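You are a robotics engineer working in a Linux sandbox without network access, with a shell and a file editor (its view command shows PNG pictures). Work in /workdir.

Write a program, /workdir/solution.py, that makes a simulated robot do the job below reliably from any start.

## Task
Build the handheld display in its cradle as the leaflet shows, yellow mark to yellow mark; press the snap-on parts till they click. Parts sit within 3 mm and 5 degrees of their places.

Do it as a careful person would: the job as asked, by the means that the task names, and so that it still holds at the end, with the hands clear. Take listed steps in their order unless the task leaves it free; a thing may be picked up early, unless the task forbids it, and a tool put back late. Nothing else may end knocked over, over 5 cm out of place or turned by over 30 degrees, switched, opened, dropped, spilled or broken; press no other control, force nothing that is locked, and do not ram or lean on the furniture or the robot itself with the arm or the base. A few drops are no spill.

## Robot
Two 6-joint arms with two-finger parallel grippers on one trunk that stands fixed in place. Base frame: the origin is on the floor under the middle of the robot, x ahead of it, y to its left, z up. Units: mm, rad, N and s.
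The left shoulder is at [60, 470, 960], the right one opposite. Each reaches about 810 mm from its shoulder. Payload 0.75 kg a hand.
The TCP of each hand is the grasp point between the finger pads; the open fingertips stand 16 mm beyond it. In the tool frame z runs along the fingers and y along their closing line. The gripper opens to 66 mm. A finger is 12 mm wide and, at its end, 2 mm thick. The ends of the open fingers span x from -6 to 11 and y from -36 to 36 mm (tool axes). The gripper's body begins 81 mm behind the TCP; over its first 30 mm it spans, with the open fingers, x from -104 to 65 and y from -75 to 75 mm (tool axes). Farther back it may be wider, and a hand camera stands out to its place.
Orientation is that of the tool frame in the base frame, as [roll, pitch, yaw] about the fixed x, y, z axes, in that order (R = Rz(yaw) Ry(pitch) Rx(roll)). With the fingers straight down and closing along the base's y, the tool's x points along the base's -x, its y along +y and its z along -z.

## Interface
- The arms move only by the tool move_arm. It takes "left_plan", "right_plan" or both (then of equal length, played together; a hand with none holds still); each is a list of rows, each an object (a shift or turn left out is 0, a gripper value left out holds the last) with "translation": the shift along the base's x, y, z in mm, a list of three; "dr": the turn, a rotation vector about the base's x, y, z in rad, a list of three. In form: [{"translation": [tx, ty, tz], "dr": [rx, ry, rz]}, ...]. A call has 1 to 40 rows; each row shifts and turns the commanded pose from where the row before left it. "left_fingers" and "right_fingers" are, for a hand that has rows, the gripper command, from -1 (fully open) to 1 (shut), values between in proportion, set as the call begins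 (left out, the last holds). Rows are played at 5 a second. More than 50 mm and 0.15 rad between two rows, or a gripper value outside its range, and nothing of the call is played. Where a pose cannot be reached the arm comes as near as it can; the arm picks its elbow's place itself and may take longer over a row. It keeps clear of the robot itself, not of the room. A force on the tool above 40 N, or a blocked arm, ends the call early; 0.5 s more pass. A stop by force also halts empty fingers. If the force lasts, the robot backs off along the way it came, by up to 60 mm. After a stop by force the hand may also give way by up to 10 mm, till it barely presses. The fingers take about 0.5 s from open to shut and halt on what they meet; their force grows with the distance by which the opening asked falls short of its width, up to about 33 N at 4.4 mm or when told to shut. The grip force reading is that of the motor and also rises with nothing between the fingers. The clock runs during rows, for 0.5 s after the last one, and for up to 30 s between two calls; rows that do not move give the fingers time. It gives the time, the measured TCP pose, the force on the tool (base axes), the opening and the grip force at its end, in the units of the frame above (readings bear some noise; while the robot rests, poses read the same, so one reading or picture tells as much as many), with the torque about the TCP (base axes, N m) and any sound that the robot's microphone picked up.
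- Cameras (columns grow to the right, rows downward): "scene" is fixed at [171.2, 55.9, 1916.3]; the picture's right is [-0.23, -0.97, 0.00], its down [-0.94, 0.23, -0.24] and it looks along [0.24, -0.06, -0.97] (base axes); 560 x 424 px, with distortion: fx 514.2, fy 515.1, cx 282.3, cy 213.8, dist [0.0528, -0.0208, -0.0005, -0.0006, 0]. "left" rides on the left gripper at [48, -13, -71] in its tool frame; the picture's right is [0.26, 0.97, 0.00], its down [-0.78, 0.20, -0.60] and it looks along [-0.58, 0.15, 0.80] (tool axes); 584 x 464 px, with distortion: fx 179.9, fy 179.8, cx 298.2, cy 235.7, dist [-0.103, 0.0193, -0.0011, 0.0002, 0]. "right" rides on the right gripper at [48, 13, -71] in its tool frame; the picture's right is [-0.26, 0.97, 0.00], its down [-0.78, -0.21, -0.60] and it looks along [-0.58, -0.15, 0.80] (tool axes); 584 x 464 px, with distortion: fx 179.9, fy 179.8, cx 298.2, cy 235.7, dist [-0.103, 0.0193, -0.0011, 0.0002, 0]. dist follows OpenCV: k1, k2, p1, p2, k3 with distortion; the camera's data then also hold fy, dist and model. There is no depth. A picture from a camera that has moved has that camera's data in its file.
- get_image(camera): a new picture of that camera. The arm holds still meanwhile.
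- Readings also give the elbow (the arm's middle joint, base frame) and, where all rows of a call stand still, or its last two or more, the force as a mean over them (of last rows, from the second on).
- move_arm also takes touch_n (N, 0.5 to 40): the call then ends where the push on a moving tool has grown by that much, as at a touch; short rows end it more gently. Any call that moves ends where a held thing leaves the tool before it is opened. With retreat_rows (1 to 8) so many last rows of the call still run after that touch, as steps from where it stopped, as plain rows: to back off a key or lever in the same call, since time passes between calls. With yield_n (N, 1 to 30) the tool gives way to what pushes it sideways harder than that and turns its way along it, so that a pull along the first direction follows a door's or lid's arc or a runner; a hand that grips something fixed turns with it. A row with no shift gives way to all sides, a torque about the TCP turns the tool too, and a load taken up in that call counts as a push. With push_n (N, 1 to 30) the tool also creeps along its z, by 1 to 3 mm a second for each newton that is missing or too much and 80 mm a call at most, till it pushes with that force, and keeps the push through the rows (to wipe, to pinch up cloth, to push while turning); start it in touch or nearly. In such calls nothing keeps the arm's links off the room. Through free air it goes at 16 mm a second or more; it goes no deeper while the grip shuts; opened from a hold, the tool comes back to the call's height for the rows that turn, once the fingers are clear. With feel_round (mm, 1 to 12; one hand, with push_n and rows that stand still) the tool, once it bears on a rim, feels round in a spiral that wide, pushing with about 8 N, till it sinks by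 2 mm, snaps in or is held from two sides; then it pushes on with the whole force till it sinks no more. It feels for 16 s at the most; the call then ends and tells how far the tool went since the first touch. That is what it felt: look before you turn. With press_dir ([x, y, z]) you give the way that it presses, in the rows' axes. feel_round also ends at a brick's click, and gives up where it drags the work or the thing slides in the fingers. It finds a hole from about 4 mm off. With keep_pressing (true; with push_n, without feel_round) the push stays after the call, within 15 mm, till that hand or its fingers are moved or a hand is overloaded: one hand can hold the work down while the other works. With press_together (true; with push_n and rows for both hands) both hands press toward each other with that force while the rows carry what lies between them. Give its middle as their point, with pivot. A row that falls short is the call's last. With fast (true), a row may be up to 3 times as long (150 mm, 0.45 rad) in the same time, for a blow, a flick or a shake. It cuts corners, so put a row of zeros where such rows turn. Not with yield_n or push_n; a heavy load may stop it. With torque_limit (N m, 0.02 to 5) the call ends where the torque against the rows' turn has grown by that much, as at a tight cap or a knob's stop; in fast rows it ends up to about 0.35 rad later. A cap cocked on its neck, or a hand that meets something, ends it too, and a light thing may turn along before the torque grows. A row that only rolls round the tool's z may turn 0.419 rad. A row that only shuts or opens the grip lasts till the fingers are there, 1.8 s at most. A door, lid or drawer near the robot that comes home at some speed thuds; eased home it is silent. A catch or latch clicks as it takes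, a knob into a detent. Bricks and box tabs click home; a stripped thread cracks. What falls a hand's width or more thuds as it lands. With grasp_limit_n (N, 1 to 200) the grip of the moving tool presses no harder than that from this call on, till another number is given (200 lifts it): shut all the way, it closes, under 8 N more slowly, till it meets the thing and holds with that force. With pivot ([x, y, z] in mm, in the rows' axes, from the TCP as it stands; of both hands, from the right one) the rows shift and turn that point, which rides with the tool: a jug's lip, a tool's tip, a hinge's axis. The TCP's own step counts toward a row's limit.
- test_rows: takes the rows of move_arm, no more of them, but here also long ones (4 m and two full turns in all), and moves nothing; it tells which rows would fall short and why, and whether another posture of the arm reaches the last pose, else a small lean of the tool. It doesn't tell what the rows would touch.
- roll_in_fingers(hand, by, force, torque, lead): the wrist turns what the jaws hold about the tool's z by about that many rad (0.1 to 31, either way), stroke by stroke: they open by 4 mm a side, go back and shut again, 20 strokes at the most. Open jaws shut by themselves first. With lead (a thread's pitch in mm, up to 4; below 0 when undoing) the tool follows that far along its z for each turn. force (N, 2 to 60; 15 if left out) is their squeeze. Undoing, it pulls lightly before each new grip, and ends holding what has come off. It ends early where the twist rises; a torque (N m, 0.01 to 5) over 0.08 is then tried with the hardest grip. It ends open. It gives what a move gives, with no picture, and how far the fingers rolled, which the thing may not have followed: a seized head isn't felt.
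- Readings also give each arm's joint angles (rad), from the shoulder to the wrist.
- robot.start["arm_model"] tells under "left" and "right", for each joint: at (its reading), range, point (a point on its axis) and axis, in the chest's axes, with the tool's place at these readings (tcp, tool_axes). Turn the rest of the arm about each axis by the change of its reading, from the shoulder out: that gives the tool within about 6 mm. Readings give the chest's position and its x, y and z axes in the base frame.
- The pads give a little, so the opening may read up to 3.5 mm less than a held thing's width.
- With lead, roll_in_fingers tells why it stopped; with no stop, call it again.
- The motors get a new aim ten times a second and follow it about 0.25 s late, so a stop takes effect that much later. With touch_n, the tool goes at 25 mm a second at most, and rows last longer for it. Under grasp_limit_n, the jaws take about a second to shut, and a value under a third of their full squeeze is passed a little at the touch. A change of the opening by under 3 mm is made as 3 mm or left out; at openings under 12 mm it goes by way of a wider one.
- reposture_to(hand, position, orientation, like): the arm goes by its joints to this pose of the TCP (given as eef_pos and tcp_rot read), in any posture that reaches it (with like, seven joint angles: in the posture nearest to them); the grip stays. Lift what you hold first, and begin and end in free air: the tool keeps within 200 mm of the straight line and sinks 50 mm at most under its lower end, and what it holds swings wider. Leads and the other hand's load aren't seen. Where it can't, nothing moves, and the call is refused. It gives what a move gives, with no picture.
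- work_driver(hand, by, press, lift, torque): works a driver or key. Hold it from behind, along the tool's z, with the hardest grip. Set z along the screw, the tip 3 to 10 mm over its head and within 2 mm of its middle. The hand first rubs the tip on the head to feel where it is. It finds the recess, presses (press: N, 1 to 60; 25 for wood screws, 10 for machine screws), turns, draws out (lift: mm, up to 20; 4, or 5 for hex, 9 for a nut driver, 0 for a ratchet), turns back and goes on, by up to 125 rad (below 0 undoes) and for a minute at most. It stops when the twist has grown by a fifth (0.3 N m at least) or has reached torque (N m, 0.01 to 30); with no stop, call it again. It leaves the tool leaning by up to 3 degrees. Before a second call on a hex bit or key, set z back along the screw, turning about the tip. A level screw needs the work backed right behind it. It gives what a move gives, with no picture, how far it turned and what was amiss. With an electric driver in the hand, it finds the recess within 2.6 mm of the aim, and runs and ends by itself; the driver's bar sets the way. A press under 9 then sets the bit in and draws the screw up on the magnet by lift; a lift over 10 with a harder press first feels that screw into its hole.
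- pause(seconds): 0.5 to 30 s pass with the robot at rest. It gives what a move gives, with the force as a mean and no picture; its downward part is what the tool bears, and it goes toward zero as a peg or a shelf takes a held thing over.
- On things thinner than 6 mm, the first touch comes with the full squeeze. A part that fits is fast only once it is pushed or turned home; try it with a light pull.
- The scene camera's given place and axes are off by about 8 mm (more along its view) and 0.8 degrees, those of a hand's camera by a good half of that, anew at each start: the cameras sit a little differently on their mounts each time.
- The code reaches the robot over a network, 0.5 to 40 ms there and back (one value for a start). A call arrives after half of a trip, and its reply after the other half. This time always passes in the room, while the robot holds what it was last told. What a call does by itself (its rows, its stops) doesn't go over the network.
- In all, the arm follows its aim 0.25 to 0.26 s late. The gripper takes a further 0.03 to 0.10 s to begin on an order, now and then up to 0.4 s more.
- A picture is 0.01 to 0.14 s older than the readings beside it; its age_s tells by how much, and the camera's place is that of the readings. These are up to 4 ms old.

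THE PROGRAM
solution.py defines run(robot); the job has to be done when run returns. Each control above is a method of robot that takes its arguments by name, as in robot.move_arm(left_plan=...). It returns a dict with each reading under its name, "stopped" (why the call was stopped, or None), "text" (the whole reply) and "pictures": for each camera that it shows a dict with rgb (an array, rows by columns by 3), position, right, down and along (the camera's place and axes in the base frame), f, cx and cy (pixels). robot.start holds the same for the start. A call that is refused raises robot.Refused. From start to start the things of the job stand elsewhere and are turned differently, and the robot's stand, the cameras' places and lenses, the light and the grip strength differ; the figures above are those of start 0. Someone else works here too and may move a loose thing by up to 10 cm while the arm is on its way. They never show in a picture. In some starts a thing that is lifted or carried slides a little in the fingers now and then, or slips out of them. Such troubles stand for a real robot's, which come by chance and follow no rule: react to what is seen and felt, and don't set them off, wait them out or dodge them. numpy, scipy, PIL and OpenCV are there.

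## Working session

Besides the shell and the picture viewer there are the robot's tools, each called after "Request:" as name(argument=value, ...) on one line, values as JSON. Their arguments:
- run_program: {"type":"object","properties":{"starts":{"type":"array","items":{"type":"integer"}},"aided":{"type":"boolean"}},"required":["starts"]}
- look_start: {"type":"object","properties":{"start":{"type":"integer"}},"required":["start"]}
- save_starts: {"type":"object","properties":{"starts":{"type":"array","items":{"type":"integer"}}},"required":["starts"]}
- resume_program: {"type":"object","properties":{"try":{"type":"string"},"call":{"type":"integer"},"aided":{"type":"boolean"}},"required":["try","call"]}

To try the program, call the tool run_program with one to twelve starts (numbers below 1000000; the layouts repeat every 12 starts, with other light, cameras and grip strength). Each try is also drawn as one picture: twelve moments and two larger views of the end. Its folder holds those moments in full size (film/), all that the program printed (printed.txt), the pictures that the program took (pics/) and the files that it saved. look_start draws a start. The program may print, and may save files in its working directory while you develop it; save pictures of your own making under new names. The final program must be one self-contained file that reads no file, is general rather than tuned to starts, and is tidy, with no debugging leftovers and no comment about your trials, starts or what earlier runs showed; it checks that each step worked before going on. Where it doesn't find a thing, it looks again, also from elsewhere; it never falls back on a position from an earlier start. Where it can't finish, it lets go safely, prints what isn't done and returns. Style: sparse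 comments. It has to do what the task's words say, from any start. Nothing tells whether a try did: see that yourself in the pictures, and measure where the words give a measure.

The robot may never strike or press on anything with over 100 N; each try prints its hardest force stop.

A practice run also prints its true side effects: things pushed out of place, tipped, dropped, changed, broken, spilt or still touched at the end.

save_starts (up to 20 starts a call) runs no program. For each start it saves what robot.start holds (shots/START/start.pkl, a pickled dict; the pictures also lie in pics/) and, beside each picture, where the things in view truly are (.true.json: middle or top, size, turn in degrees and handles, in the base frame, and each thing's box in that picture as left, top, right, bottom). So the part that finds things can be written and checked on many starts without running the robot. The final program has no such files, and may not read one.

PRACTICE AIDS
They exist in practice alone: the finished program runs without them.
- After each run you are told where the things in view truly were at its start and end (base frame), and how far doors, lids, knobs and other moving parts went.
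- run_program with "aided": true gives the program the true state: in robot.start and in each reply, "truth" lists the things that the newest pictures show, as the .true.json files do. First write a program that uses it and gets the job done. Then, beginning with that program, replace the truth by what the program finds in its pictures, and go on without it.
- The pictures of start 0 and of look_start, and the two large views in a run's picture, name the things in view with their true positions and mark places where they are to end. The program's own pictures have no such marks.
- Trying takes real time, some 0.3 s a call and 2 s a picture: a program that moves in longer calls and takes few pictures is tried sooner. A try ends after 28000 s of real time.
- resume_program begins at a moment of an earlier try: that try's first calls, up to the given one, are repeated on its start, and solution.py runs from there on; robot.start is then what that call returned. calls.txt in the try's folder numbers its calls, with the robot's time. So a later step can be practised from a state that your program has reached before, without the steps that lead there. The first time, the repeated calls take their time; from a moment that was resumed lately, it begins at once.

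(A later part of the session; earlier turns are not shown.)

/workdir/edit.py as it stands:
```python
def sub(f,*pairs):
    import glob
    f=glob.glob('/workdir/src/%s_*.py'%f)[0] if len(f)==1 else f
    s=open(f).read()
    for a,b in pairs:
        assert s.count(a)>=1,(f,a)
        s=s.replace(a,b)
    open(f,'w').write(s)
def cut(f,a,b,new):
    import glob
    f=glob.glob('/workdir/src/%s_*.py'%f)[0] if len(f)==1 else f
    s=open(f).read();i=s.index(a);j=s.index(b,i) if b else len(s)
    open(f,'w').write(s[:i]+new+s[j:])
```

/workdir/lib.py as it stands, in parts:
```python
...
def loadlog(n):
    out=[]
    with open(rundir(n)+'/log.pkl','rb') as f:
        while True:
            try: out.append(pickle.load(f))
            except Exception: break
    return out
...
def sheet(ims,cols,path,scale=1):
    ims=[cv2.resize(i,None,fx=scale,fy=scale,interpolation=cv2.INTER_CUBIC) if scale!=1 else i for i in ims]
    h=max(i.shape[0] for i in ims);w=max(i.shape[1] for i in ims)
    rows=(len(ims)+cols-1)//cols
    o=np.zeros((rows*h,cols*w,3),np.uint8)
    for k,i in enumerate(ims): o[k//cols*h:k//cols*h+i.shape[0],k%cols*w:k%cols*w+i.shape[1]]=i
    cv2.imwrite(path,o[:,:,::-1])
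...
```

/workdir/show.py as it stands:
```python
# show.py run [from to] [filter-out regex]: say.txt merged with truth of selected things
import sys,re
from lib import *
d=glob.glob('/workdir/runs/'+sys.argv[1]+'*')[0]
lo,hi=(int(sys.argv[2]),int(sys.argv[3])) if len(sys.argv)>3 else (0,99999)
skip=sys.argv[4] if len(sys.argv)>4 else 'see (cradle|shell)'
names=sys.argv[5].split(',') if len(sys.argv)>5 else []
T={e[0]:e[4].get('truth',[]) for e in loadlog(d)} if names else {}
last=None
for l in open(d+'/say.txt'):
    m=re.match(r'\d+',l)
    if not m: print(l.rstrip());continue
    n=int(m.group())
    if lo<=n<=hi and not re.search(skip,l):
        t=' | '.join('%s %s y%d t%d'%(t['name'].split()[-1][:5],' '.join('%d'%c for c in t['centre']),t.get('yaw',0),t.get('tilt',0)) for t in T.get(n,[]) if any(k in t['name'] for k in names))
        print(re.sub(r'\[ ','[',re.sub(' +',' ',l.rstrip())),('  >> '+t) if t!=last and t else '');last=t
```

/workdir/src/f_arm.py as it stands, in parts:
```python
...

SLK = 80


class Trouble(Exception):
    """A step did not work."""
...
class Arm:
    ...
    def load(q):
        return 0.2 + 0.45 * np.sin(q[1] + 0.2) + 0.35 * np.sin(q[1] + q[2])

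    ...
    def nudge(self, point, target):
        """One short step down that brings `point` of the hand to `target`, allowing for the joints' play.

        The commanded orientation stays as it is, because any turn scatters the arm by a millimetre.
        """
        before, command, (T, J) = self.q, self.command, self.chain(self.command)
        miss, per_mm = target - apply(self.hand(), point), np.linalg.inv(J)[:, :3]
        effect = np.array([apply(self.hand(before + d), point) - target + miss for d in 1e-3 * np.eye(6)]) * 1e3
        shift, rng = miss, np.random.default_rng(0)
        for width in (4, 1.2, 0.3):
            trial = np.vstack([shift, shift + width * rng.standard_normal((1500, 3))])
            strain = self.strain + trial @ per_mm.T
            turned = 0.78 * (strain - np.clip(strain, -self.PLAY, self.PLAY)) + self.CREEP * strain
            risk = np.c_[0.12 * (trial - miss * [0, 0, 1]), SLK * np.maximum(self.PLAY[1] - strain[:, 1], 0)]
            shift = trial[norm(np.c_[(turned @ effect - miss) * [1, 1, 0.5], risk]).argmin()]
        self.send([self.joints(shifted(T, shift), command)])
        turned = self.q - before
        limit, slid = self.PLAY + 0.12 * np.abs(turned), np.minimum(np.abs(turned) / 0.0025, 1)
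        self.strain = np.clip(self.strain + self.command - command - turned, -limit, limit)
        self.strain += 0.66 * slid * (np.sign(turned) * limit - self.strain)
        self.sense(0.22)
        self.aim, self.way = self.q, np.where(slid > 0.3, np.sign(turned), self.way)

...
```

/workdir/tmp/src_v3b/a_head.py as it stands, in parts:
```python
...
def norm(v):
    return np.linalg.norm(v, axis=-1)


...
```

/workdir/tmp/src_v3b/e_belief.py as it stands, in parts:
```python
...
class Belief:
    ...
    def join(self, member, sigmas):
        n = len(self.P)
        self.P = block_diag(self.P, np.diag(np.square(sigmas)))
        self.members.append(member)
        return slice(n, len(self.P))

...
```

```bash
cd /workdir && cat > t37.py <<'E'
import pickle,glob,sys,numpy as np
np.set_printoptions(precision=2,suppress=True,linewidth=200)
R=sum((pickle.load(open(f,'rb')) for f in glob.glob('runs/%s*/rec.pkl'%sys.argv[1])),[])
for side in('left','right'):
  for s in sorted({r[1] for r in R}):
    A=[r[2] for r in R if r[0]==side and r[1]==s]
    def at(a,h):
        i=np.argmax(a[:,2]<h);w=(a[i-1,2]-h)/(a[i-1,2]-a[i,2]);return a[i-1,:2]*(1-w)+a[i,:2]*w
    m=np.array([at(a,0) for a in A]);m2=np.array([at(a,-2) for a in A])
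    print(side,s,len(A),'steps %.1f'%np.mean([len(a) for a in A]),'h0 mean',m.mean(0),'sd',m.std(0),'norm p50,90,100',np.percentile(np.linalg.norm(m,axis=1),[50,90,100]),'| h-2',m2.mean(0),m2.std(0))
if len(sys.argv)>2:
  for r in [r for r in R if str(r[1])==sys.argv[2]][::4]:
    print(r[0],' '.join('%.1f(%.1f,%.1f)[%d]'%(a[2],a[0],a[1],a[6]) for a in r[2]))
E
python3 t37.py 028 0.15
```

```text
left -0.2 24 steps 10.0 h0 mean [0.08 0.08] sd [0.43 0.29] norm p50,90,100 [0.42 0.87 1.08] | h-2 [0.08 0.03] [0.78 0.54]
left 0 24 steps 7.6 h0 mean [-0.31  0.05] sd [0.34 0.36] norm p50,90,100 [0.43 0.87 1.14] | h-2 [-0.27  0.07] [0.5  0.39]
left 0.15 24 steps 9.6 h0 mean [-0.34  0.  ] sd [0.86 0.37] norm p50,90,100 [0.48 1.32 2.81] | h-2 [0.25 0.08] [0.65 0.38]
left 0.3 24 steps 8.9 h0 mean [-0.09 -0.05] sd [0.64 0.28] norm p50,90,100 [0.54 1.03 1.58] | h-2 [0.12 0.07] [0.56 0.35]
right -0.2 24 steps 10.5 h0 mean [0.09 0.12] sd [0.81 0.59] norm p50,90,100 [0.76 1.64 1.92] | h-2 [ 0.1  -0.18] [0.7  0.41]
right 0 24 steps 7.3 h0 mean [-0.36 -0.06] sd [0.49 0.4 ] norm p50,90,100 [0.48 1.19 1.57] | h-2 [-0.42  0.02] [0.55 0.43]
right 0.15 23 steps 8.9 h0 mean [-0.14  0.05] sd [0.82 0.33] norm p50,90,100 [0.61 1.28 2.19] | h-2 [-0.3 -0. ] [0.66 0.5 ]
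right 0.3 24 steps 7.5 h0 mean [-0.32  0.14] sd [0.91 0.34] norm p50,90,100 [0.59 1.45 3.04] | h-2 [-0.32 -0.  ] [0.79 0.44]
left 11.0(-0.8,-1.4)[-6] 8.2(-1.3,1.6)[-5] 5.2(-0.5,0.2)[-6] 3.0(-0.6,-0.2)[-7] 1.2(0.0,-0.1)[-7] 0.7(0.2,-0.4)[-6] -2.4(0.4,-0.4)[-6] -1.9(1.3,0.2)[-4] -6.0(-0.8,0.3)[8]
left 13.1(-1.6,-1.1)[-7] 8.4(-1.1,0.5)[-7] 6.9(0.6,1.0)[-4] -1.9(-3.6,-0.3)[6] 1.1(1.1,0.2)[-10] 0.4(0.6,-0.2)[-7] 1.3(0.6,-0.1)[-7] 1.2(0.7,0.2)[-5] -1.1(0.3,0.2)[-7] -1.1(0.6,0.5)[-5] -2.9(0.2,0.6)[-7]
right 11.5(-1.4,1.3)[-8] 9.4(0.3,-2.2)[-4] 3.3(-2.1,0.3)[7] -2.9(-2.2,0.8)[-7]
left 10.5(-2.2,-0.8)[-8] 5.9(-1.7,-0.6)[-8] 2.4(-1.7,0.2)[-8] -0.2(-0.3,0.5)[-8] -0.3(1.0,0.5)[-6] -3.9(-0.7,-0.1)[8]
left 11.9(-1.3,-0.8)[-6] 8.0(-1.3,1.4)[-7] 4.3(-0.5,0.2)[-7] 2.7(-0.3,0.0)[-7] 3.0(0.7,-0.0)[-5] 1.9(1.0,0.2)[-5] 0.6(-0.2,0.0)[3] -1.0(-0.3,0.9)[0] -1.2(1.8,-0.6)[-6] -1.7(1.9,-0.4)[8] -2.5(0.4,0.1)[-3] -1.4(1.3,0.3)[-8] -1.3(1.4,0.3)[-6] -1.4(0.9,0.3)[-7] -1.3(1.1,0.5)[-5] -1.2(1.3,0.5)[-5] -1.0(1.5,-0.2)[-7] -4.0(0.5,-0.1)[9]
right 12.8(-0.4,0.7)[-7] 10.4(-0.8,1.1)[9] 5.4(-2.0,0.5)[-2] 0.4(-1.6,-0.6)[1] 0.3(-0.3,-1.0)[5] 0.4(0.6,-0.5)[4] 0.1(0.5,-0.2)[7] -0.2(1.0,0.1)[8] -1.5(0.3,0.5)[8] -3.9(-0.4,0.7)[4]
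left 11.6(-1.6,0.3)[-7] 9.1(-1.1,0.5)[-6] 5.9(-1.0,0.6)[-7] 1.5(-1.2,-0.3)[-7] -0.2(-0.6,-0.6)[-8] -1.5(-0.6,-0.8)[-8] -3.0(0.1,-0.0)[-7]
left 10.0(-0.9,-0.4)[-8] 7.8(-0.7,-0.2)[-7] 4.5(-0.6,0.7)[-7] 4.6(0.5,1.2)[-5] 1.5(-0.2,-0.7)[9] -0.2(-0.2,-0.8)[-8] -3.4(0.2,0.1)[-5]
right 15.1(0.7,-1.2)[-1] 9.2(-3.0,0.5)[8] 4.6(-1.1,0.5)[-9] 0.8(0.2,0.6)[-7] 1.5(1.0,-0.7)[-7] 2.0(0.7,-1.0)[-5] 1.9(0.6,1.1)[-6] 1.9(0.7,0.1)[-7] -0.3(0.1,0.2)[8] -0.4(0.1,0.0)[-6] -0.3(0.5,-0.2)[-6] -2.5(0.3,-0.2)[-7]
left 12.2(-1.2,-0.1)[-5] 7.9(-1.8,0.3)[-7] 4.4(-1.6,0.7)[-8] 1.5(-0.4,0.4)[-7] 1.4(0.4,-0.0)[-6] -1.6(-0.4,-0.3)[-7] -2.4(0.1,0.5)[-5] -4.0(0.6,0.9)[-6]
left 12.0(-2.2,0.2)[-8] 7.8(-1.9,0.5)[-7] 3.7(-1.1,0.3)[-6] 1.8(-0.1,0.1)[-8] -0.3(-0.2,-0.0)[-7] -2.3(-0.1,-0.2)[-7] -4.5(-0.1,0.3)[-7]
right 11.9(-1.6,-0.9)[-7] 8.2(-2.0,-1.0)[8] 6.2(-0.9,-0.1)[4] 2.8(-1.1,0.3)[5] 0.7(0.3,0.3)[-8] 0.2(0.4,0.3)[-6] -1.4(0.3,0.4)[-6] -4.2(-0.3,-0.2)[-6]
```

```bash
cd /workdir && python3 t37.py 028 0 | tail -12; cat t26.py
```

```text
left 11.3(-0.5,-0.5)[8] 8.3(-0.4,-0.4)[6] 5.2(-0.5,-0.6)[7] 1.1(0.0,-0.5)[-8] 0.1(-0.0,0.2)[-7] -1.5(-0.1,0.5)[-7] -2.4(0.2,0.3)[-7] -3.6(-0.1,0.2)[-6]
left 9.6(-0.8,-1.4)[5] 7.0(-0.0,0.4)[6] 2.8(-1.0,0.4)[1] 2.5(0.3,0.6)[6] -0.2(-0.9,0.1)[7] -1.4(1.1,-0.1)[-8] -1.3(0.4,-0.4)[-7] -1.2(0.5,0.3)[-4] -6.4(-0.3,0.0)[-7]
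right 12.4(0.3,0.3)[8] 9.2(0.1,0.0)[7] 6.6(0.1,-0.3)[8] 3.3(-0.1,-1.0)[8] 2.9(0.2,-0.5)[7] 0.8(0.1,0.2)[6] -2.3(-0.4,1.1)[4] -3.7(-0.0,0.6)[7]
left 11.4(-0.3,1.5)[5] 7.8(-0.5,-0.7)[0] 6.2(0.2,-0.1)[4] 1.0(-1.0,0.1)[0] -0.8(-0.8,0.2)[-9] -3.6(-0.0,0.6)[-6]
left 12.7(0.3,0.9)[6] 11.5(0.3,0.8)[0] 4.6(-1.4,-0.2)[-5] 2.6(1.8,-0.4)[-7] 1.0(0.6,0.3)[9] 0.8(0.4,0.5)[-1] 2.6(1.4,-0.1)[-7] 2.5(0.6,-0.4)[-7] 2.6(0.7,-0.4)[-7] 2.6(0.9,-0.2)[-7] 2.8(1.1,-0.1)[-8] 3.1(1.3,0.1)[-7] 3.1(1.5,0.2)[-6] -4.5(-2.3,0.4)[6]
right 12.6(0.9,0.4)[8] 9.8(-0.3,0.1)[8] 5.3(-0.9,0.0)[6] 2.2(-0.7,-0.1)[7] 2.0(-0.5,-0.2)[7] 0.8(-0.2,0.5)[7] -1.1(-0.6,0.6)[6] -2.2(-0.8,0.4)[6] -3.9(-0.4,0.1)[7]
left 13.6(1.7,-0.7)[8] 10.7(-0.1,1.0)[8] 8.0(-0.4,0.4)[8] 5.0(-0.3,-0.8)[7] 1.1(0.4,-1.2)[-9] 1.0(0.6,0.7)[-6] 0.9(0.5,0.1)[-7] -3.7(-0.4,-0.0)[-7]
left 11.7(-0.7,-0.4)[8] 7.2(0.1,0.0)[-9] 5.2(0.2,0.7)[-6] 2.2(0.5,0.9)[-5] 0.8(0.5,0.6)[-7] 1.4(1.4,-0.4)[-5] 1.2(0.3,-1.1)[-6] 1.4(0.3,0.5)[-6] 1.6(1.1,0.6)[-6] -1.8(-0.6,0.4)[8] -4.2(-0.3,0.4)[-8]
right 11.7(-0.1,1.7)[7] 8.6(-1.4,0.6)[6] 4.1(0.1,0.1)[-9] 1.9(-0.2,-0.3)[8] -5.2(-1.6,0.8)[-6]
left 13.0(1.3,0.7)[7] 10.9(0.8,0.3)[8] 7.0(-0.9,0.0)[8] 1.3(-0.8,-0.5)[3] 0.5(-0.5,-0.6)[5] -2.0(-1.1,-0.5)[6] -3.2(0.4,-0.1)[-9]
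left 11.8(0.6,0.8)[8] 8.7(-0.5,-0.3)[8] 3.1(-0.5,-0.6)[-8] -1.9(-0.1,0.4)[-7] -4.7(-0.5,0.2)[-6]
right 12.3(0.4,-0.0)[8] 9.6(0.1,-0.1)[8] 6.4(0.0,0.3)[8] 1.8(-0.7,-0.1)[5] 1.8(-0.1,-0.0)[7] 0.8(0.2,-0.5)[6] -1.1(0.1,-0.3)[6] -1.5(0.1,-0.2)[5] -2.8(0.2,-0.3)[4]
# collect joint-space data of all calls
import sys,pickle
from lib import *
import solution as S
class R: pass
out=[]
for d in sorted(glob.glob('runs/02[4679]_*')+glob.glob('runs/028_*')):
    L=loadlog(d)
    if 'arm_model' not in L[0][4]: continue
    r=R();r.start=L[0][4];b=S.Belief()
    arms={s:S.Arm(r,s,b) for s in('left','right')}
    cmd={s:None for s in arms};cq={s:None for s in arms};prev={}
    says={}
    for l in open(d+'/say.txt'):
        w=l.split()
        if w and w[0].isdigit() and len(w)>1: says.setdefault(int(w[0]),[]).append(w[1])
    for n,name,tag,k,rep in L[1:]:
        if 'left_eef_pos' not in rep: continue
        for s,a in arms.items():
            act=(name=='reposture_to' and k['hand']==s) or (name=='move_arm' and s+'_plan' in k)
            if not act: continue
            a.read(rep);T,J=a.chain(a.q)
            W=np.r_[a.force,np.array(rep[s+'_ft_torque'])*1000];tau=W@J
            rot=False
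            if name=='reposture_to': cmd[s]=S.pose(k['position'],Rm(k['orientation']));rows=0
            else:
                rows=len(k[s+'_plan'])
                if 'push_n' in k: cmd[s]=None
                if cmd[s] is not None:
                    for row in k[s+'_plan']:
                        cmd[s]=S.pose(cmd[s][:3,3]+row.get('translation',[0,0,0]),S.rotation(row.get('dr',[0,0,0]))@cmd[s][:3,:3])
                        rot|=np.linalg.norm(row.get('dr',[0,0,0]))>1e-4
                if rep['stopped']: cmd[s]=a.stated_pose(rep)
            c=a.joints(cmd[s],a.q) if cmd[s] is not None else None
            out.append(dict(run=d[5:],n=n,side=s,q=a.q.copy(),c=c,tau=tau,J=J,rows=rows,rot=rot,clock=rep['clock'],F=a.force,stop=bool(rep['stopped']),nudge='nudge' in says.get(n-1,[]) and rows==1,p=T[:3,3],opening=a.opening,C=None if cmd[s] is None else cmd[s].copy(),T=T,name=name))
pickle.dump(out,open('tmp/calls.pkl','wb'));print(len(out),sum(o['nudge'] for o in out))
```

```bash
cd /workdir && sed -i "s/nudge='nudge' in says.get(n-1,\[\]) and rows==1/nudge=('nudge' in says.get(n-1,[]) or '028' in d and not rot) and rows==1/; s/for l in open(d+'\/say.txt'):/for l in (open(d+'\/say.txt') if glob.glob(d+'\/say.txt') else []):/" t26.py && python3 t26.py && cat > t38.py <<'E'
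# regress the residual of the nudge model, joint by joint
import pickle,numpy as np
np.set_printoptions(precision=2,suppress=True,linewidth=200)
D=pickle.load(open('tmp/calls.pkl','rb'))
for o in D: o['s']=-o['F']@o['J'][:3,:3]/230
P=np.array([2.7,24,7.4,2,3.9,3.4]);C=np.array([0.11,0,0.08,0.16,0.2,0.09])
rows=[];u=None
for z,a,b in zip(D,D[1:],D[2:]):
    if not(a['run']==b['run'] and a['side']==b['side'] and b['nudge'] and not b['stop'] and a['c'] is not None and b['c'] is not None and b['F'][2]<5): u=None;continue
    if u is None:
        u=P*np.clip((a['q']-z['q'])*1e3/3.9,-1,1);u[1]=P[1];u[2]+=.42*(a['s'][2]+2.5-u[2]);last=np.zeros(6);first=1
    dc=(b['c']-a['c'])*1e3;dq=(b['q']-a['q'])*1e3;X=u+dc;ex=X-np.clip(X,-P,P)
    pred=.78*ex+C*X;pred[1]=max(pred[1],0)
    r=a['p'][:2]-[60,470 if a['side']=='left' else -470];r/=np.linalg.norm(r);B=np.array([[*r,0],[-r[1],r[0],0],[0,0,1]])
    rows.append(dict(u=u.copy(),dc=dc,dq=dq,ex=ex,X=X,pred=pred,J=B@a['J'][:3]/1e3,last=last,s=a['s'],first=first,run=a['run'],lag=(a['q']-a['c'])*1e3))
    lim=P+.12*abs(dq);u=np.clip(X-dq,-lim,lim);u+=.66*np.minimum(abs(dq)/2.5,1)*(np.sign(dq)*lim-u);u[2]+=.22*(b['s'][2]+2.5-u[2]);last=dq;first=0
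A={k:np.array([r[k] for r in rows]) for k in rows[0]}
y=np.einsum('nij,nj->ni',A['J'],A['dq']-A['pred']);print(len(y),y.mean(0),y.std(0))
cart=lambda v:np.einsum('nij,nj->nij',A['J'],v)
names=[];F=[]
for k in('ex','X','u','last'):
    for j in range(6): names.append(k+str(j));F.append(A['J'][:,:,j]*A[k][:,j,None])
for j in range(6): names.append('one%d'%j);F.append(A['J'][:,:,j])
for j in (2,4): names.append('sh>%d'%j);F.append(A['J'][:,:,j]*A['pred'][:,1,None])
names.append('el>1');F.append(A['J'][:,:,1]*A['pred'][:,2,None])
for j in (0,1,2): names.append('s%d'%j);F.append(A['J'][:,:,j]*A['s'][:,j,None])
F=np.stack(F,-1);W=np.array([1,1,.45])
def fit(idx):
    w=np.ones(len(y))
    for _ in range(5):
        M=(F[:,:,idx]*W[:,None]*w[:,None,None]).reshape(-1,len(idx));c=np.linalg.lstsq(M,(y*W*w[:,None]).ravel(),rcond=None)[0]
        e=y-F[:,:,idx]@c;w=1/np.sqrt(1+(np.linalg.norm(e*W,axis=1)/1)**2)
    return c,e
idx=[]
for _ in range(9):
    b=min((i for i in range(len(names)) if i not in idx),key=lambda i:np.log1p((np.linalg.norm(fit(idx+[i])[1]*W,axis=1))**2).mean());idx.append(b);c,e=fit(idx)
    print([names[i] for i in idx],c,e.std(0),np.median(abs(e),0))
E
python3 t38.py
```

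```text
11857 5475
4973 [-0.15  0.02 -0.36] [0.57 0.48 1.11]
['X1'] [0.02] [0.58 0.48 1.11] [0.3  0.22 0.58]
['X1', 'ex4'] [ 0.02 -0.15] [0.55 0.48 1.11] [0.29 0.22 0.58]
['X1', 'ex4', 'ex0'] [ 0.02 -0.16 -0.2 ] [0.55 0.47 1.11] [0.29 0.21 0.58]
['X1', 'ex4', 'ex0', 'ex3'] [ 0.02 -0.18 -0.21 -0.12] [0.55 0.46 1.11] [0.29 0.21 0.58]
['X1', 'ex4', 'ex0', 'ex3', 'ex1'] [ 0.01 -0.18 -0.22 -0.12  0.06] [0.55 0.46 1.11] [0.29 0.21 0.56]
['X1', 'ex4', 'ex0', 'ex3', 'ex1', 'last0'] [ 0.01 -0.18 -0.2  -0.11  0.06  0.06] [0.55 0.46 1.11] [0.29 0.21 0.56]
['X1', 'ex4', 'ex0', 'ex3', 'ex1', 'last0', 'sh>2'] [ 0.01 -0.2  -0.2  -0.14  0.09  0.06 -0.05] [0.54 0.46 1.11] [0.29 0.22 0.56]
['X1', 'ex4', 'ex0', 'ex3', 'ex1', 'last0', 'sh>2', 'u1'] [-0.04 -0.2  -0.2  -0.14  0.14  0.06 -0.05  0.05] [0.54 0.46 1.11] [0.29 0.22 0.56]
['X1', 'ex4', 'ex0', 'ex3', 'ex1', 'last0', 'sh>2', 'u1', 'last4'] [-0.05 -0.18 -0.21 -0.14  0.15  0.06 -0.06  0.05 -0.04] [0.54 0.46 1.11] [0.29 0.22 0.56]
```

```bash
cd /workdir && python3 - <<'E'
from edit import *
sub('f',("    CREEP = ","    GAIN = np.array([0.62, 0.92, 0.8, 0.68, 0.62, 0.8])\n    CREEP = "),("0.78 * (strain","self.GAIN * (strain"),("SLK * np","80 * np"),("SLK = 80\n\n\n",""))
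E
grep -n "TROUBLE" runs/02[3-7]*/say.txt | grep -E "slipped|not in the fingers|not where" | cut -c1-120; cat > t39.py <<'E'
import sys
from lib import *
for d in sorted(glob.glob('runs/02[3-7]*')):
    L=loadlog(d)
    for i,(n,name,tag,k,r) in enumerate(L):
        if 'left the tool' in (r.get('stopped') or ''):
            s='left' if 'left_plan' in k else 'right'
            j=i
            while not (L[j][3].get(s+'_fingers')==1): j-=1
            print(d[5:],n,s,'t since grip %.1f'%(r['clock']-L[j][4]['clock']),'from',L[j][4][s+'_eef_pos'],'at',r[s+'_eef_pos'],L[j][4][s+'_gripper_width'],r['stopped'][:150])
E
python3 t39.py
```

```text
runs/023_start111/say.txt:76:88 TROUBLE the speaker is not where it was
runs/024_start113/say.txt:1056:908 TROUBLE the knob is not where it was
runs/024_start113/say.txt:1060:915 TROUBLE the knob is not where it was
runs/024_start113/say.txt:1064:922 TROUBLE the knob is not where it was
runs/024_start113/say.txt:1068:929 TROUBLE the knob is not where it was
runs/024_start114/say.txt:1034:867 TROUBLE the green cap is not in the fingers
runs/024_start115/say.txt:67:78 TROUBLE the shell is not in the fingers
runs/026_start116/say.txt:168:320 TROUBLE the knob is not where it was
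runs/026_start118/say.txt:159:300 TROUBLE the knob is not where it was
runs/026_start119/say.txt:178:240 TROUBLE the knob is not where it was
runs/027_start121/say.txt:630:638 TROUBLE the part slipped from the fingers
runs/027_start121/say.txt:658:675 TROUBLE the bezel is not where it was
runs/027_start123/say.txt:740:726 TROUBLE the part slipped from the fingers
runs/027_start123/say.txt:762:751 TROUBLE the part slipped from the fingers
runs/027_start123/say.txt:783:776 TROUBLE the diffuser is not in the fingers
runs/027_start123/say.txt:804:802 TROUBLE the diffuser is not in the fingers
runs/027_start123/say.txt:826:828 TROUBLE the part slipped from the fingers
runs/027_start123/say.txt:850:855 TROUBLE the diffuser is not in the fingers
runs/027_start124/say.txt:42:50 TROUBLE the shell is not where it was
runs/027_start124/say.txt:926:893 TROUBLE the red cap is not in the fingers
runs/027_start125/say.txt:669:652 TROUBLE the diffuser is not in the fingers
runs/027_start125/say.txt:692:679 TROUBLE the part slipped from the fingers
runs/027_start125/say.txt:715:705 TROUBLE the part slipped from the fingers
runs/027_start125/say.txt:738:732 TROUBLE the diffuser is not in the fingers
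runs/027_start125/say.txt:760:758 TROUBLE the part slipped from the fingers
runs/027_start125/say.txt:782:783 TROUBLE the diffuser is not in the fingers
runs/027_start127/say.txt:136:152 TROUBLE the battery is not where it was
024_start114 866 right t since grip 69.5 from [667.6, -334.2, 764.9] at [418.6, -10.5, 847.4] 11.6 stopped in row 5 (right hand): the held thing left the tool; the commanded pose is now the measured one
027_start121 638 left t since grip 9.3 from [588.1, 348.6, 777.2] at [433.1, 3.9, 856.1] 49.6 stopped in row 19 (left hand): the held thing left the tool; the commanded pose is now the measured one
027_start123 726 left t since grip 0.0 from [386.9, -5.0, 759.7] at [386.9, -5.0, 759.7] 22.0 stopped in row 3 (left hand): the held thing left the tool; the commanded pose is now the measured one
027_start123 751 left t since grip 2.3 from [386.2, -1.7, 758.2] at [384.2, -1.1, 774.7] 39.6 stopped in row 5 (left hand): the held thing left the tool; the commanded pose is now the measured one
027_start123 828 left t since grip 1.9 from [385.2, -3.3, 758.4] at [386.7, -4.2, 766.7] 40.0 stopped in row 4 (left hand): the held thing left the tool; the commanded pose is now the measured one
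027_start125 679 left t since grip 2.4 from [387.3, -7.2, 755.4] at [388.1, -7.3, 769.1] 39.6 stopped in row 5 (left hand): the held thing left the tool; the commanded pose is now the measured one
027_start125 705 left t since grip 2.8 from [387.2, -8.0, 755.7] at [386.8, -7.5, 771.5] 39.6 stopped in row 6 (left hand): the held thing left the tool; the commanded pose is now the measured one
027_start125 758 left t since grip 2.4 from [386.0, -7.9, 756.3] at [386.8, -7.5, 762.0] 39.6 stopped in row 4 (left hand): the held thing left the tool; the commanded pose is now the measured one
```

```bash
cd /workdir && ls shots/0 shots/0/pics; python3 - <<'E'
from lib import *
ims=[]
for k in range(12):
    s=pickle.load(open('shots/%d/start.pkl'%k,'rb'));c=dict(s['pictures']['scene'])
    ims.append(c['rgb'])
sheet(ims,4,'tmp/a.png',0.9)
E
python3 show.py 027_start122 970 1000 'see|nudge' wheel | cut -c1-150
```

```text
shots/0:
pics
start.pkl

shots/0/pics:
000_left.json
000_left.png
000_left.true.json
000_right.json
000_right.png
000_right.true.json
000_scene.json
000_scene.png
000_scene.true.json
970 felt [-1.3 0.3 0.4] 
970 down [-0. 1.4 0.4 6.6 -18.7 -49.4] 
976 left True [-0.1 -0.5 0.7 0.2 -0. -0. ] 
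980 touch [3.6 5.5 6.9] 
981 press 4 [2.3 0.4 1. ] F [-9. -11.6 19.9] 
982 press 8 [2.3 0.2 0.8] F [-8. -11.2 22.5] 
983 press 12 [2. 0.3 0.6] F [-7.5 -9.4 25.8] 
984 TEXT ['heard: snap, pop'] 
984 press 16 [1.5 0.1 -0.4] F [-10.6 -12.4 27.2] 
985 TEXT ['heard: snap'] 
989 left True [0.1 -0. 0.1 0. 0. -0. ] 
989 CHECKPOINT 18 
```

View /workdir/tmp/a.png

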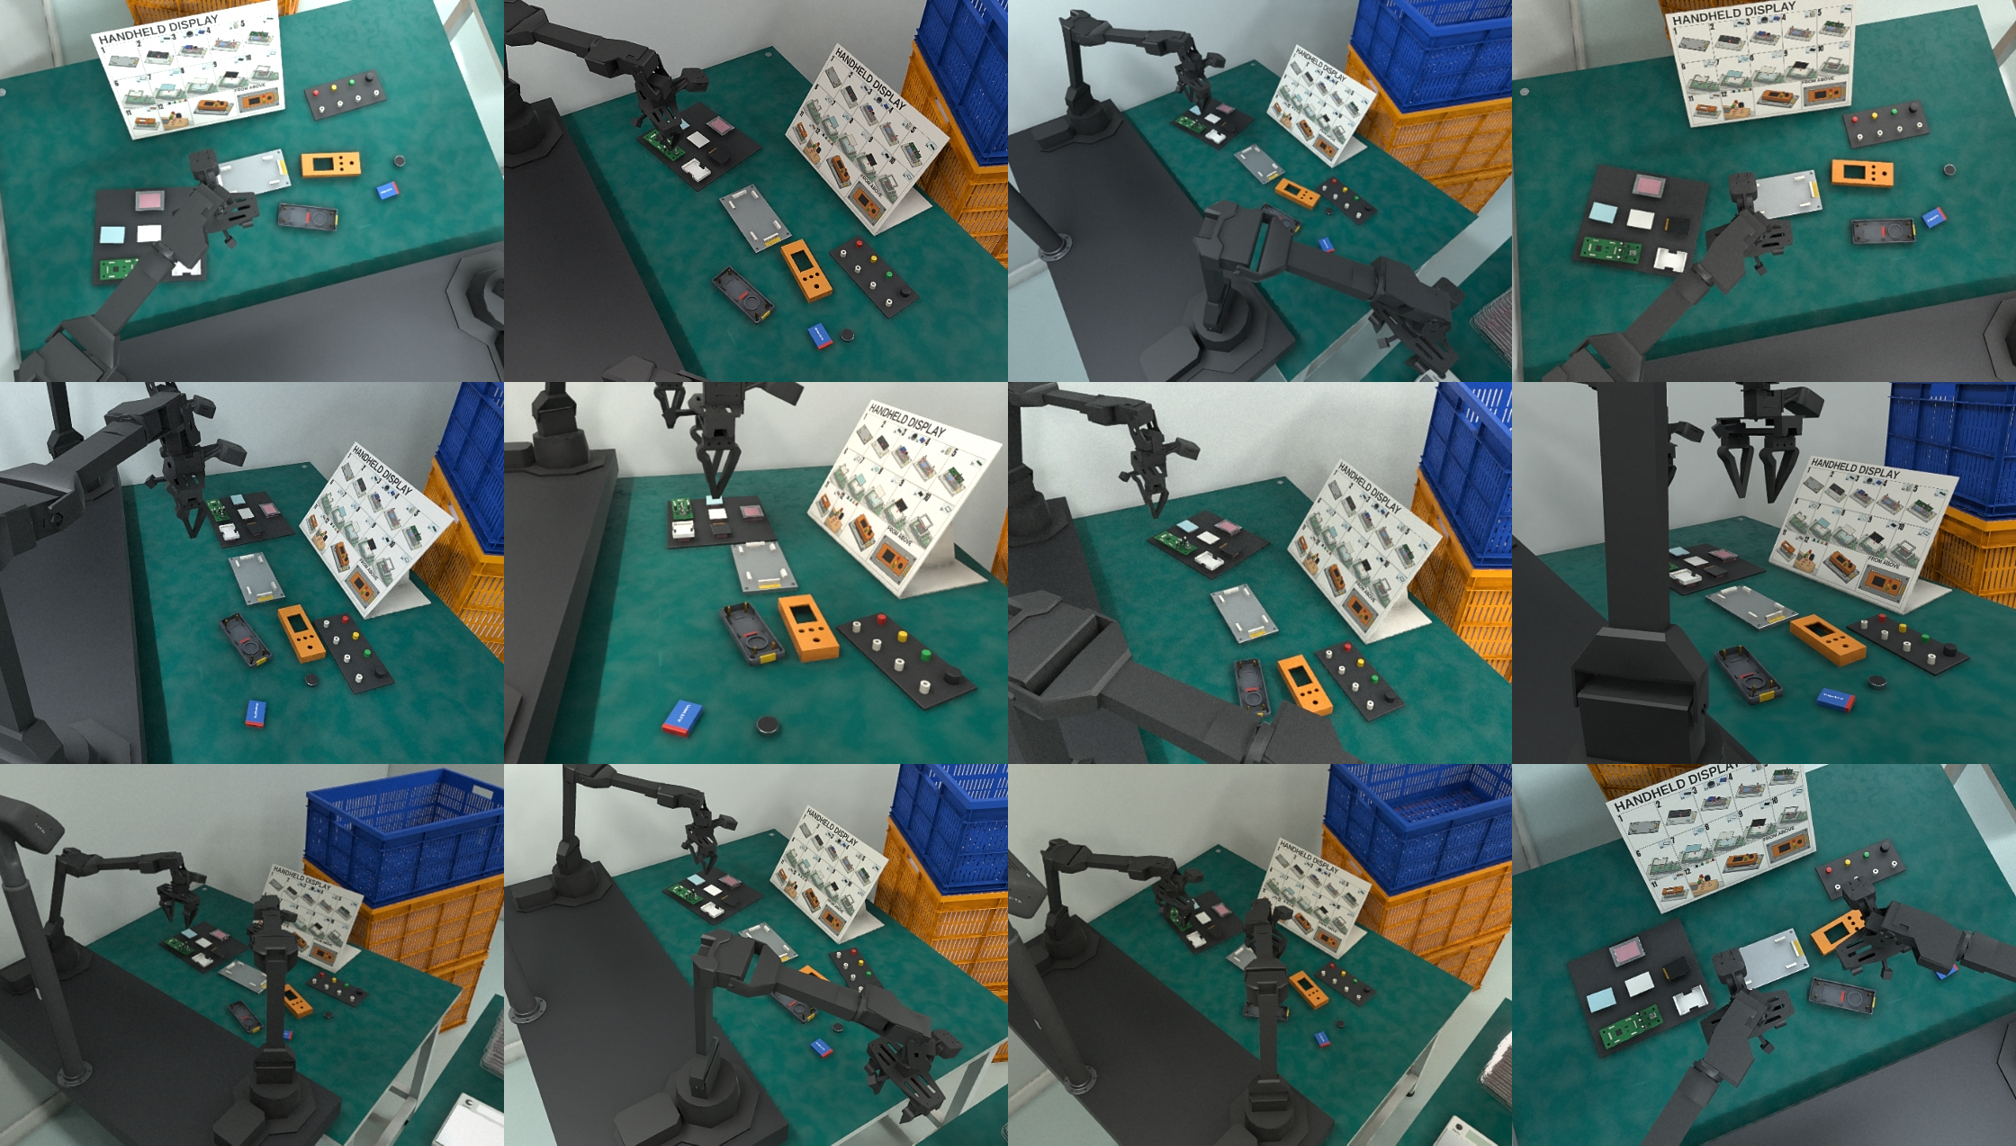

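```bash
cd /workdir && python3 - <<'E'
from lib import *
import collections
P={0:(258,97),1:(889,203),2:(1335,150),3:(1822,92),4:(358,585),5:(897,562),6:(1363,612),7:(1858,587),8:(327,955),9:(825,923),10:(1315,925),11:(1787,848)}
ims=[]
for k in range(12):
    s=pickle.load(open('shots/%d/start.pkl'%k,'rb'));im=s['pictures']['scene']['rgb']
    x,y=(P[k][0]-k%4*504)/.9,(P[k][1]-k//4*382)/.9
    ims.append(cv2.resize(cv2.getRectSubPix(im,(64,56),(x,y)),None,fx=6,fy=6,interpolation=cv2.INTER_CUBIC))
sheet(ims,4,'tmp/a.png')
C=collections.Counter()
for d in sorted(glob.glob('runs/02[3-7]*')):
    for n,name,tag,k,r in loadlog(d):
        for l in r.get('text','').splitlines():
            if l.startswith('heard'):
                C[l]+=1
                if l!='heard: snap': print(d[5:],n,l)
print(C)
E
```

```text
024_start114 594 heard: snap, snap
024_start114 866 heard: thud
027_start122 984 heard: snap, pop
027_start126 488 heard: thud, thud, thud, thud
Counter({'heard: snap': 40, 'heard: snap, snap': 1, 'heard: thud': 1, 'heard: snap, pop': 1, 'heard: thud, thud, thud, thud': 1})
```

View /workdir/tmp/a.png

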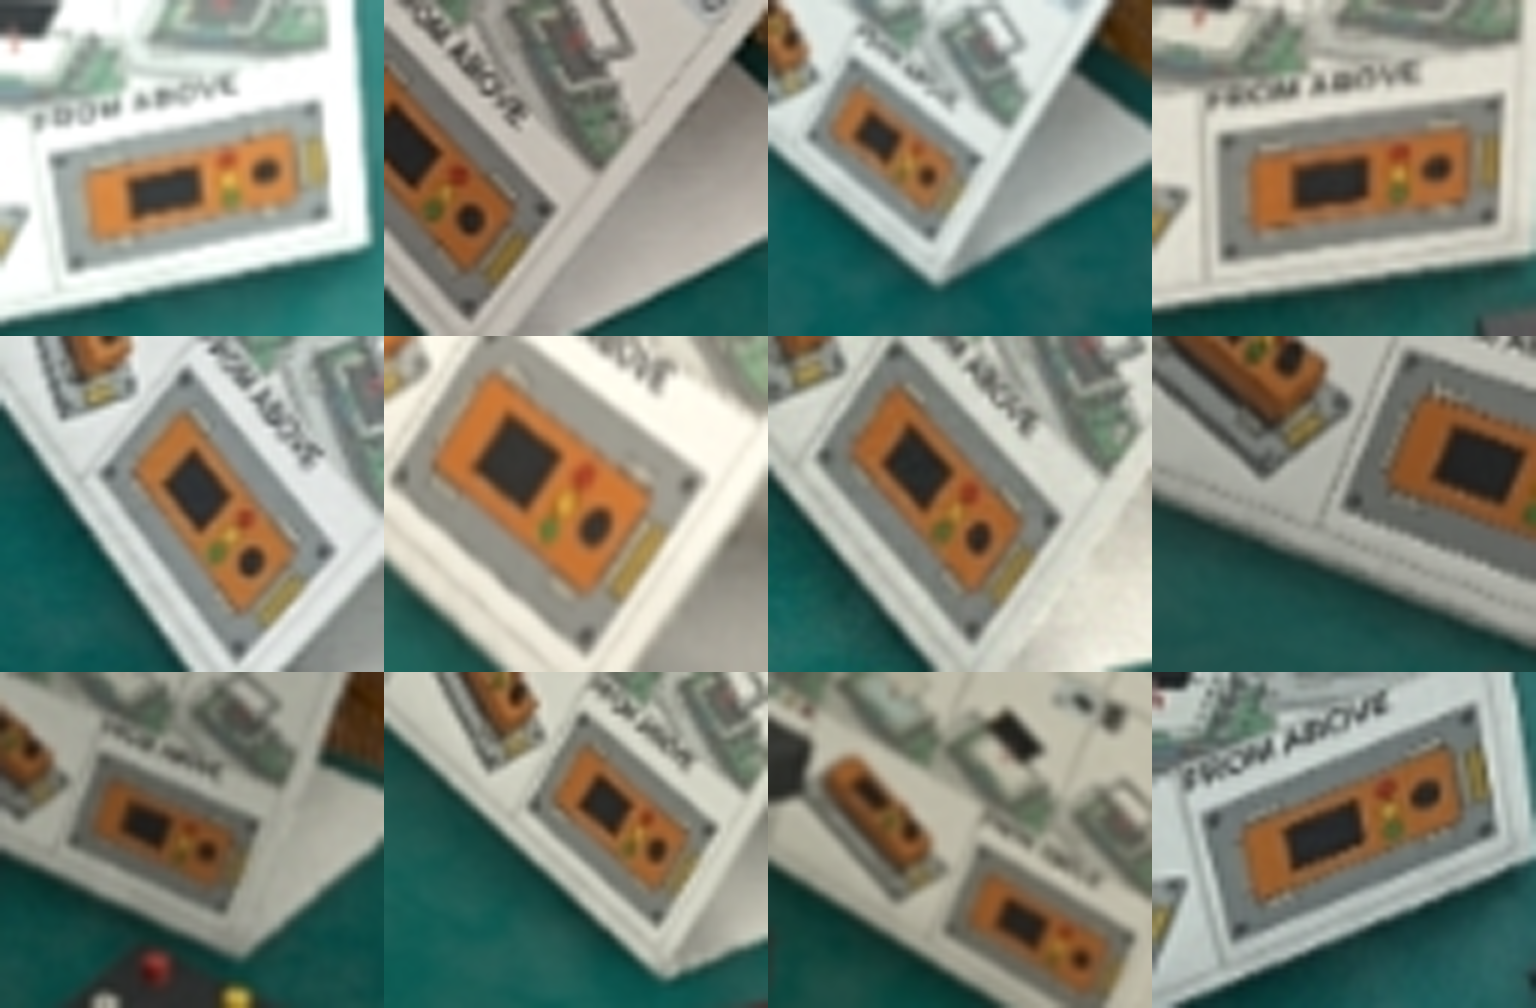

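```bash
cd /workdir && grep -E "CHECKPOINT|TEXT|right \[|left \[|TROUBLE" runs/024_start114/say.txt | cut -c1-90 | sed -n 12,40p; python3 show.py 024_start114 583 598 'see|nudge' 'bezel,frame,batt' | cut -c1-170; grep -h "TEXT" runs/024_start114/say.txt | wc -l
```

```text
208   left [ 0.3 -0.1  0.   0.   0.1  0. ]
208 CHECKPOINT 4
208 spacer right [ 30.  45. 150.]
250   left [-0.3  0.1  0.  -0.  -0.1 -0. ]
250 CHECKPOINT 5
250 spacer right [ 30.  60. 165.]
292   left [ 0.2 -0.3  0.   0.1  0.1 -0. ]
292 CHECKPOINT 6
292 spacer right [ 30.  45. 165.]
334   left [ 0.1  0.1  0.  -0.1  0.1  0. ]
334 CHECKPOINT 7
334 board left [30.  0.  0.]
375   left [-0.  -0.6 -0.  -0.  -0.4  0.2]
375 CHECKPOINT 8
375 frame left [ 30. 180.   0.]
418   left [0.3 0.2 0.  0.  0.3 8.8]
418 CHECKPOINT 9
418 light guide left [ 30. 180.   0.]
458   left [-0.  -0.  -0.   0.   0.  -0.4]
458 CHECKPOINT 10
458 diffuser left [ 30. 180.   0.]
499   left [ 0.  -0.1 -0.  -0.  -0.1 -2.4]
499 CHECKPOINT 11
499 screen left [30.  0.  0.]
539   left [-0.4 -0.3 -0.1  0.2 -0.   5.4]
539 CHECKPOINT 12
539 bezel left [ 30. 180.   0.]
580   left [ 0.2  0.1  0.8 -0.1 -0.   0.2]
580 CHECKPOINT 12p
589 touch [1.8 1. 1.2]   >> batte 499 10 760 y-90 t0 | frame 500 8 776 y-87 t0 | bezel 500 8 781 y-87 t0
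590 press 4 [0. 0. -0.2] F [0.5 0.1 10. ] 
591 press 8 [-0.1 0.3 -0.4] F [2.2 -1.6 13.8] 
592 press 12 [-0.1 0.4 -0.5] F [9.9 -6.2 16.4]   >> batte 499 10 760 y-90 t0 | frame 500 8 775 y-87 t0 | bezel 500 8 781 y-87 t0
593 press 16 [-0.1 0.6 -0.5] F [13.3 -9.1 18.5]   >> batte 499 10 760 y-90 t0 | frame 500 9 775 y-87 t0 | bezel 500 8 781 y-87 t0
594 TEXT ['heard: snap, snap']   >> batte 499 10 760 y-90 t0 | frame 499 9 775 y-88 t0 | bezel 499 9 779 y-87 t0
594 press 20 [-1. 1.6 -2.2] F [5.1 -5. 18.7] 
595 press 24 [-0.9 1.7 -2.5] F [15.9 -10.7 26.6]   >> batte 499 10 760 y-90 t0 | frame 499 9 774 y-87 t0 | bezel 499 9 779 y-87 t0
596 press 28 [-0.9 1.8 -2.5] F [11.5 -7.7 27.5] 
597 press 32 [-0.8 2. -2.5] F [16.9 -13.1 33.4]   >> batte 499 10 760 y-90 t0 | frame 499 10 774 y-87 t0 | bezel 499 10 779 y-87 t0
598 press 36 [-0.8 2.4 -2.8] F [13.6 -9.6 36.3] 
5
```

```bash
cd /workdir && python3 show.py 027_start122 971 981 'xxx' | cut -c1-130; python3 - <<'E'
from lib import *
for n,name,tag,k,r in loadlog('runs/027_start122'):
    if 970<=n<=982 and 'right_eef_pos' in r: print(n,name,len(k.get('right_plan',[])),r['right_eef_pos'],r['right_contact_force'],r['right_gripper_width'],np.round(np.sum([x['translation'] for x in k.get('right_plan',[{'translation':[0,0,0]}])],0),1),r['stopped'])
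E
```

```text
976 see cradle OK 0.85 n265 s0 [0.1 -0. -0. 0.6 -1.3 0.2] 
976 see shell NO 0.00 n0 s0 [0. 0. 0. 0. 0. 0.] 
976 see board NO 0.00 n0 s0 [0. 0. 0. 0. 0. 0.] 
976 see frame NO 0.00 n0 s0 [0. 0. 0. 0. 0. 0.] 
976 see cover OK 0.60 n250 s3 [0.4 -0.7 0. -0.2 -2.3 -0.5] 
976 see knob OK 0.68 n120 s2 [-0.1 -0.8 1.9 0.5 -0.3 -0.9] 
976 left True [-0.1 -0.5 0.7 0.2 -0. -0. ] 
979 nudge [-5.4 -4.4 7. ] F [-15.3 -10.7 6.7] 
980 nudge [5.5 -3.6 12.9] F [-18.1 -17. 14.9] 
980 touch [3.6 5.5 6.9] 
981 press 4 [2.3 0.4 1. ] F [-9. -11.6 19.9] 
970 move_arm 3 [495.1, -67.7, 806.9] [-3.9, -2.9, 9.9] 20.6 [0. 0. 0.] None
971 move_arm 5 [494.2, -69.7, 799.8] [4.1, 2.1, 6.3] 27.5 [0. 0. 0.] None
972 move_arm 7 [494.4, -71.6, 831.4] [0.4, 0.8, -4.2] 27.5 [ 9.2  1.  63.3] None
973 reposture_to 0 [497.0, -73.7, 828.5] [8.7, 6.4, -3.3] 27.5 [0 0 0] None
974 move_arm 3 [496.4, -73.4, 828.6] [-3.0, -2.6, -0.7] 65.6 [0. 0. 0.] None
975 move_arm 2 [481.3, -67.0, 821.3] [11.2, 7.8, -3.0] 65.6 [-15.    7.   -7.6] None
977 move_arm 4 [479.6, -71.1, 830.4] [-0.7, -1.0, -5.4] 65.6 [ 1.8 -3.4 14. ] None
978 move_arm 6 [481.8, -69.8, 835.0] [3.3, 2.7, -3.2] 0.0 [0. 0. 0.] None
979 move_arm 5 [490.3, -73.1, 817.7] [-15.3, -10.7, 6.7] 0.0 [ 10.   -5.8 -41.8] None
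980 move_arm 1 [501.1, -72.5, 823.4] [-18.1, -17.0, 14.9] 0.0 [ 5.6  3.5 -3.1] None
981 move_arm 2 [503.4, -72.1, 824.3] [-9.0, -11.6, 19.9] 0.0 [-2.8 -2.2 -8.1] None
982 move_arm 2 [503.4, -72.3, 824.1] [-8.0, -11.2, 22.5] 0.0 [-2.9 -2.3 -8. ] None
```

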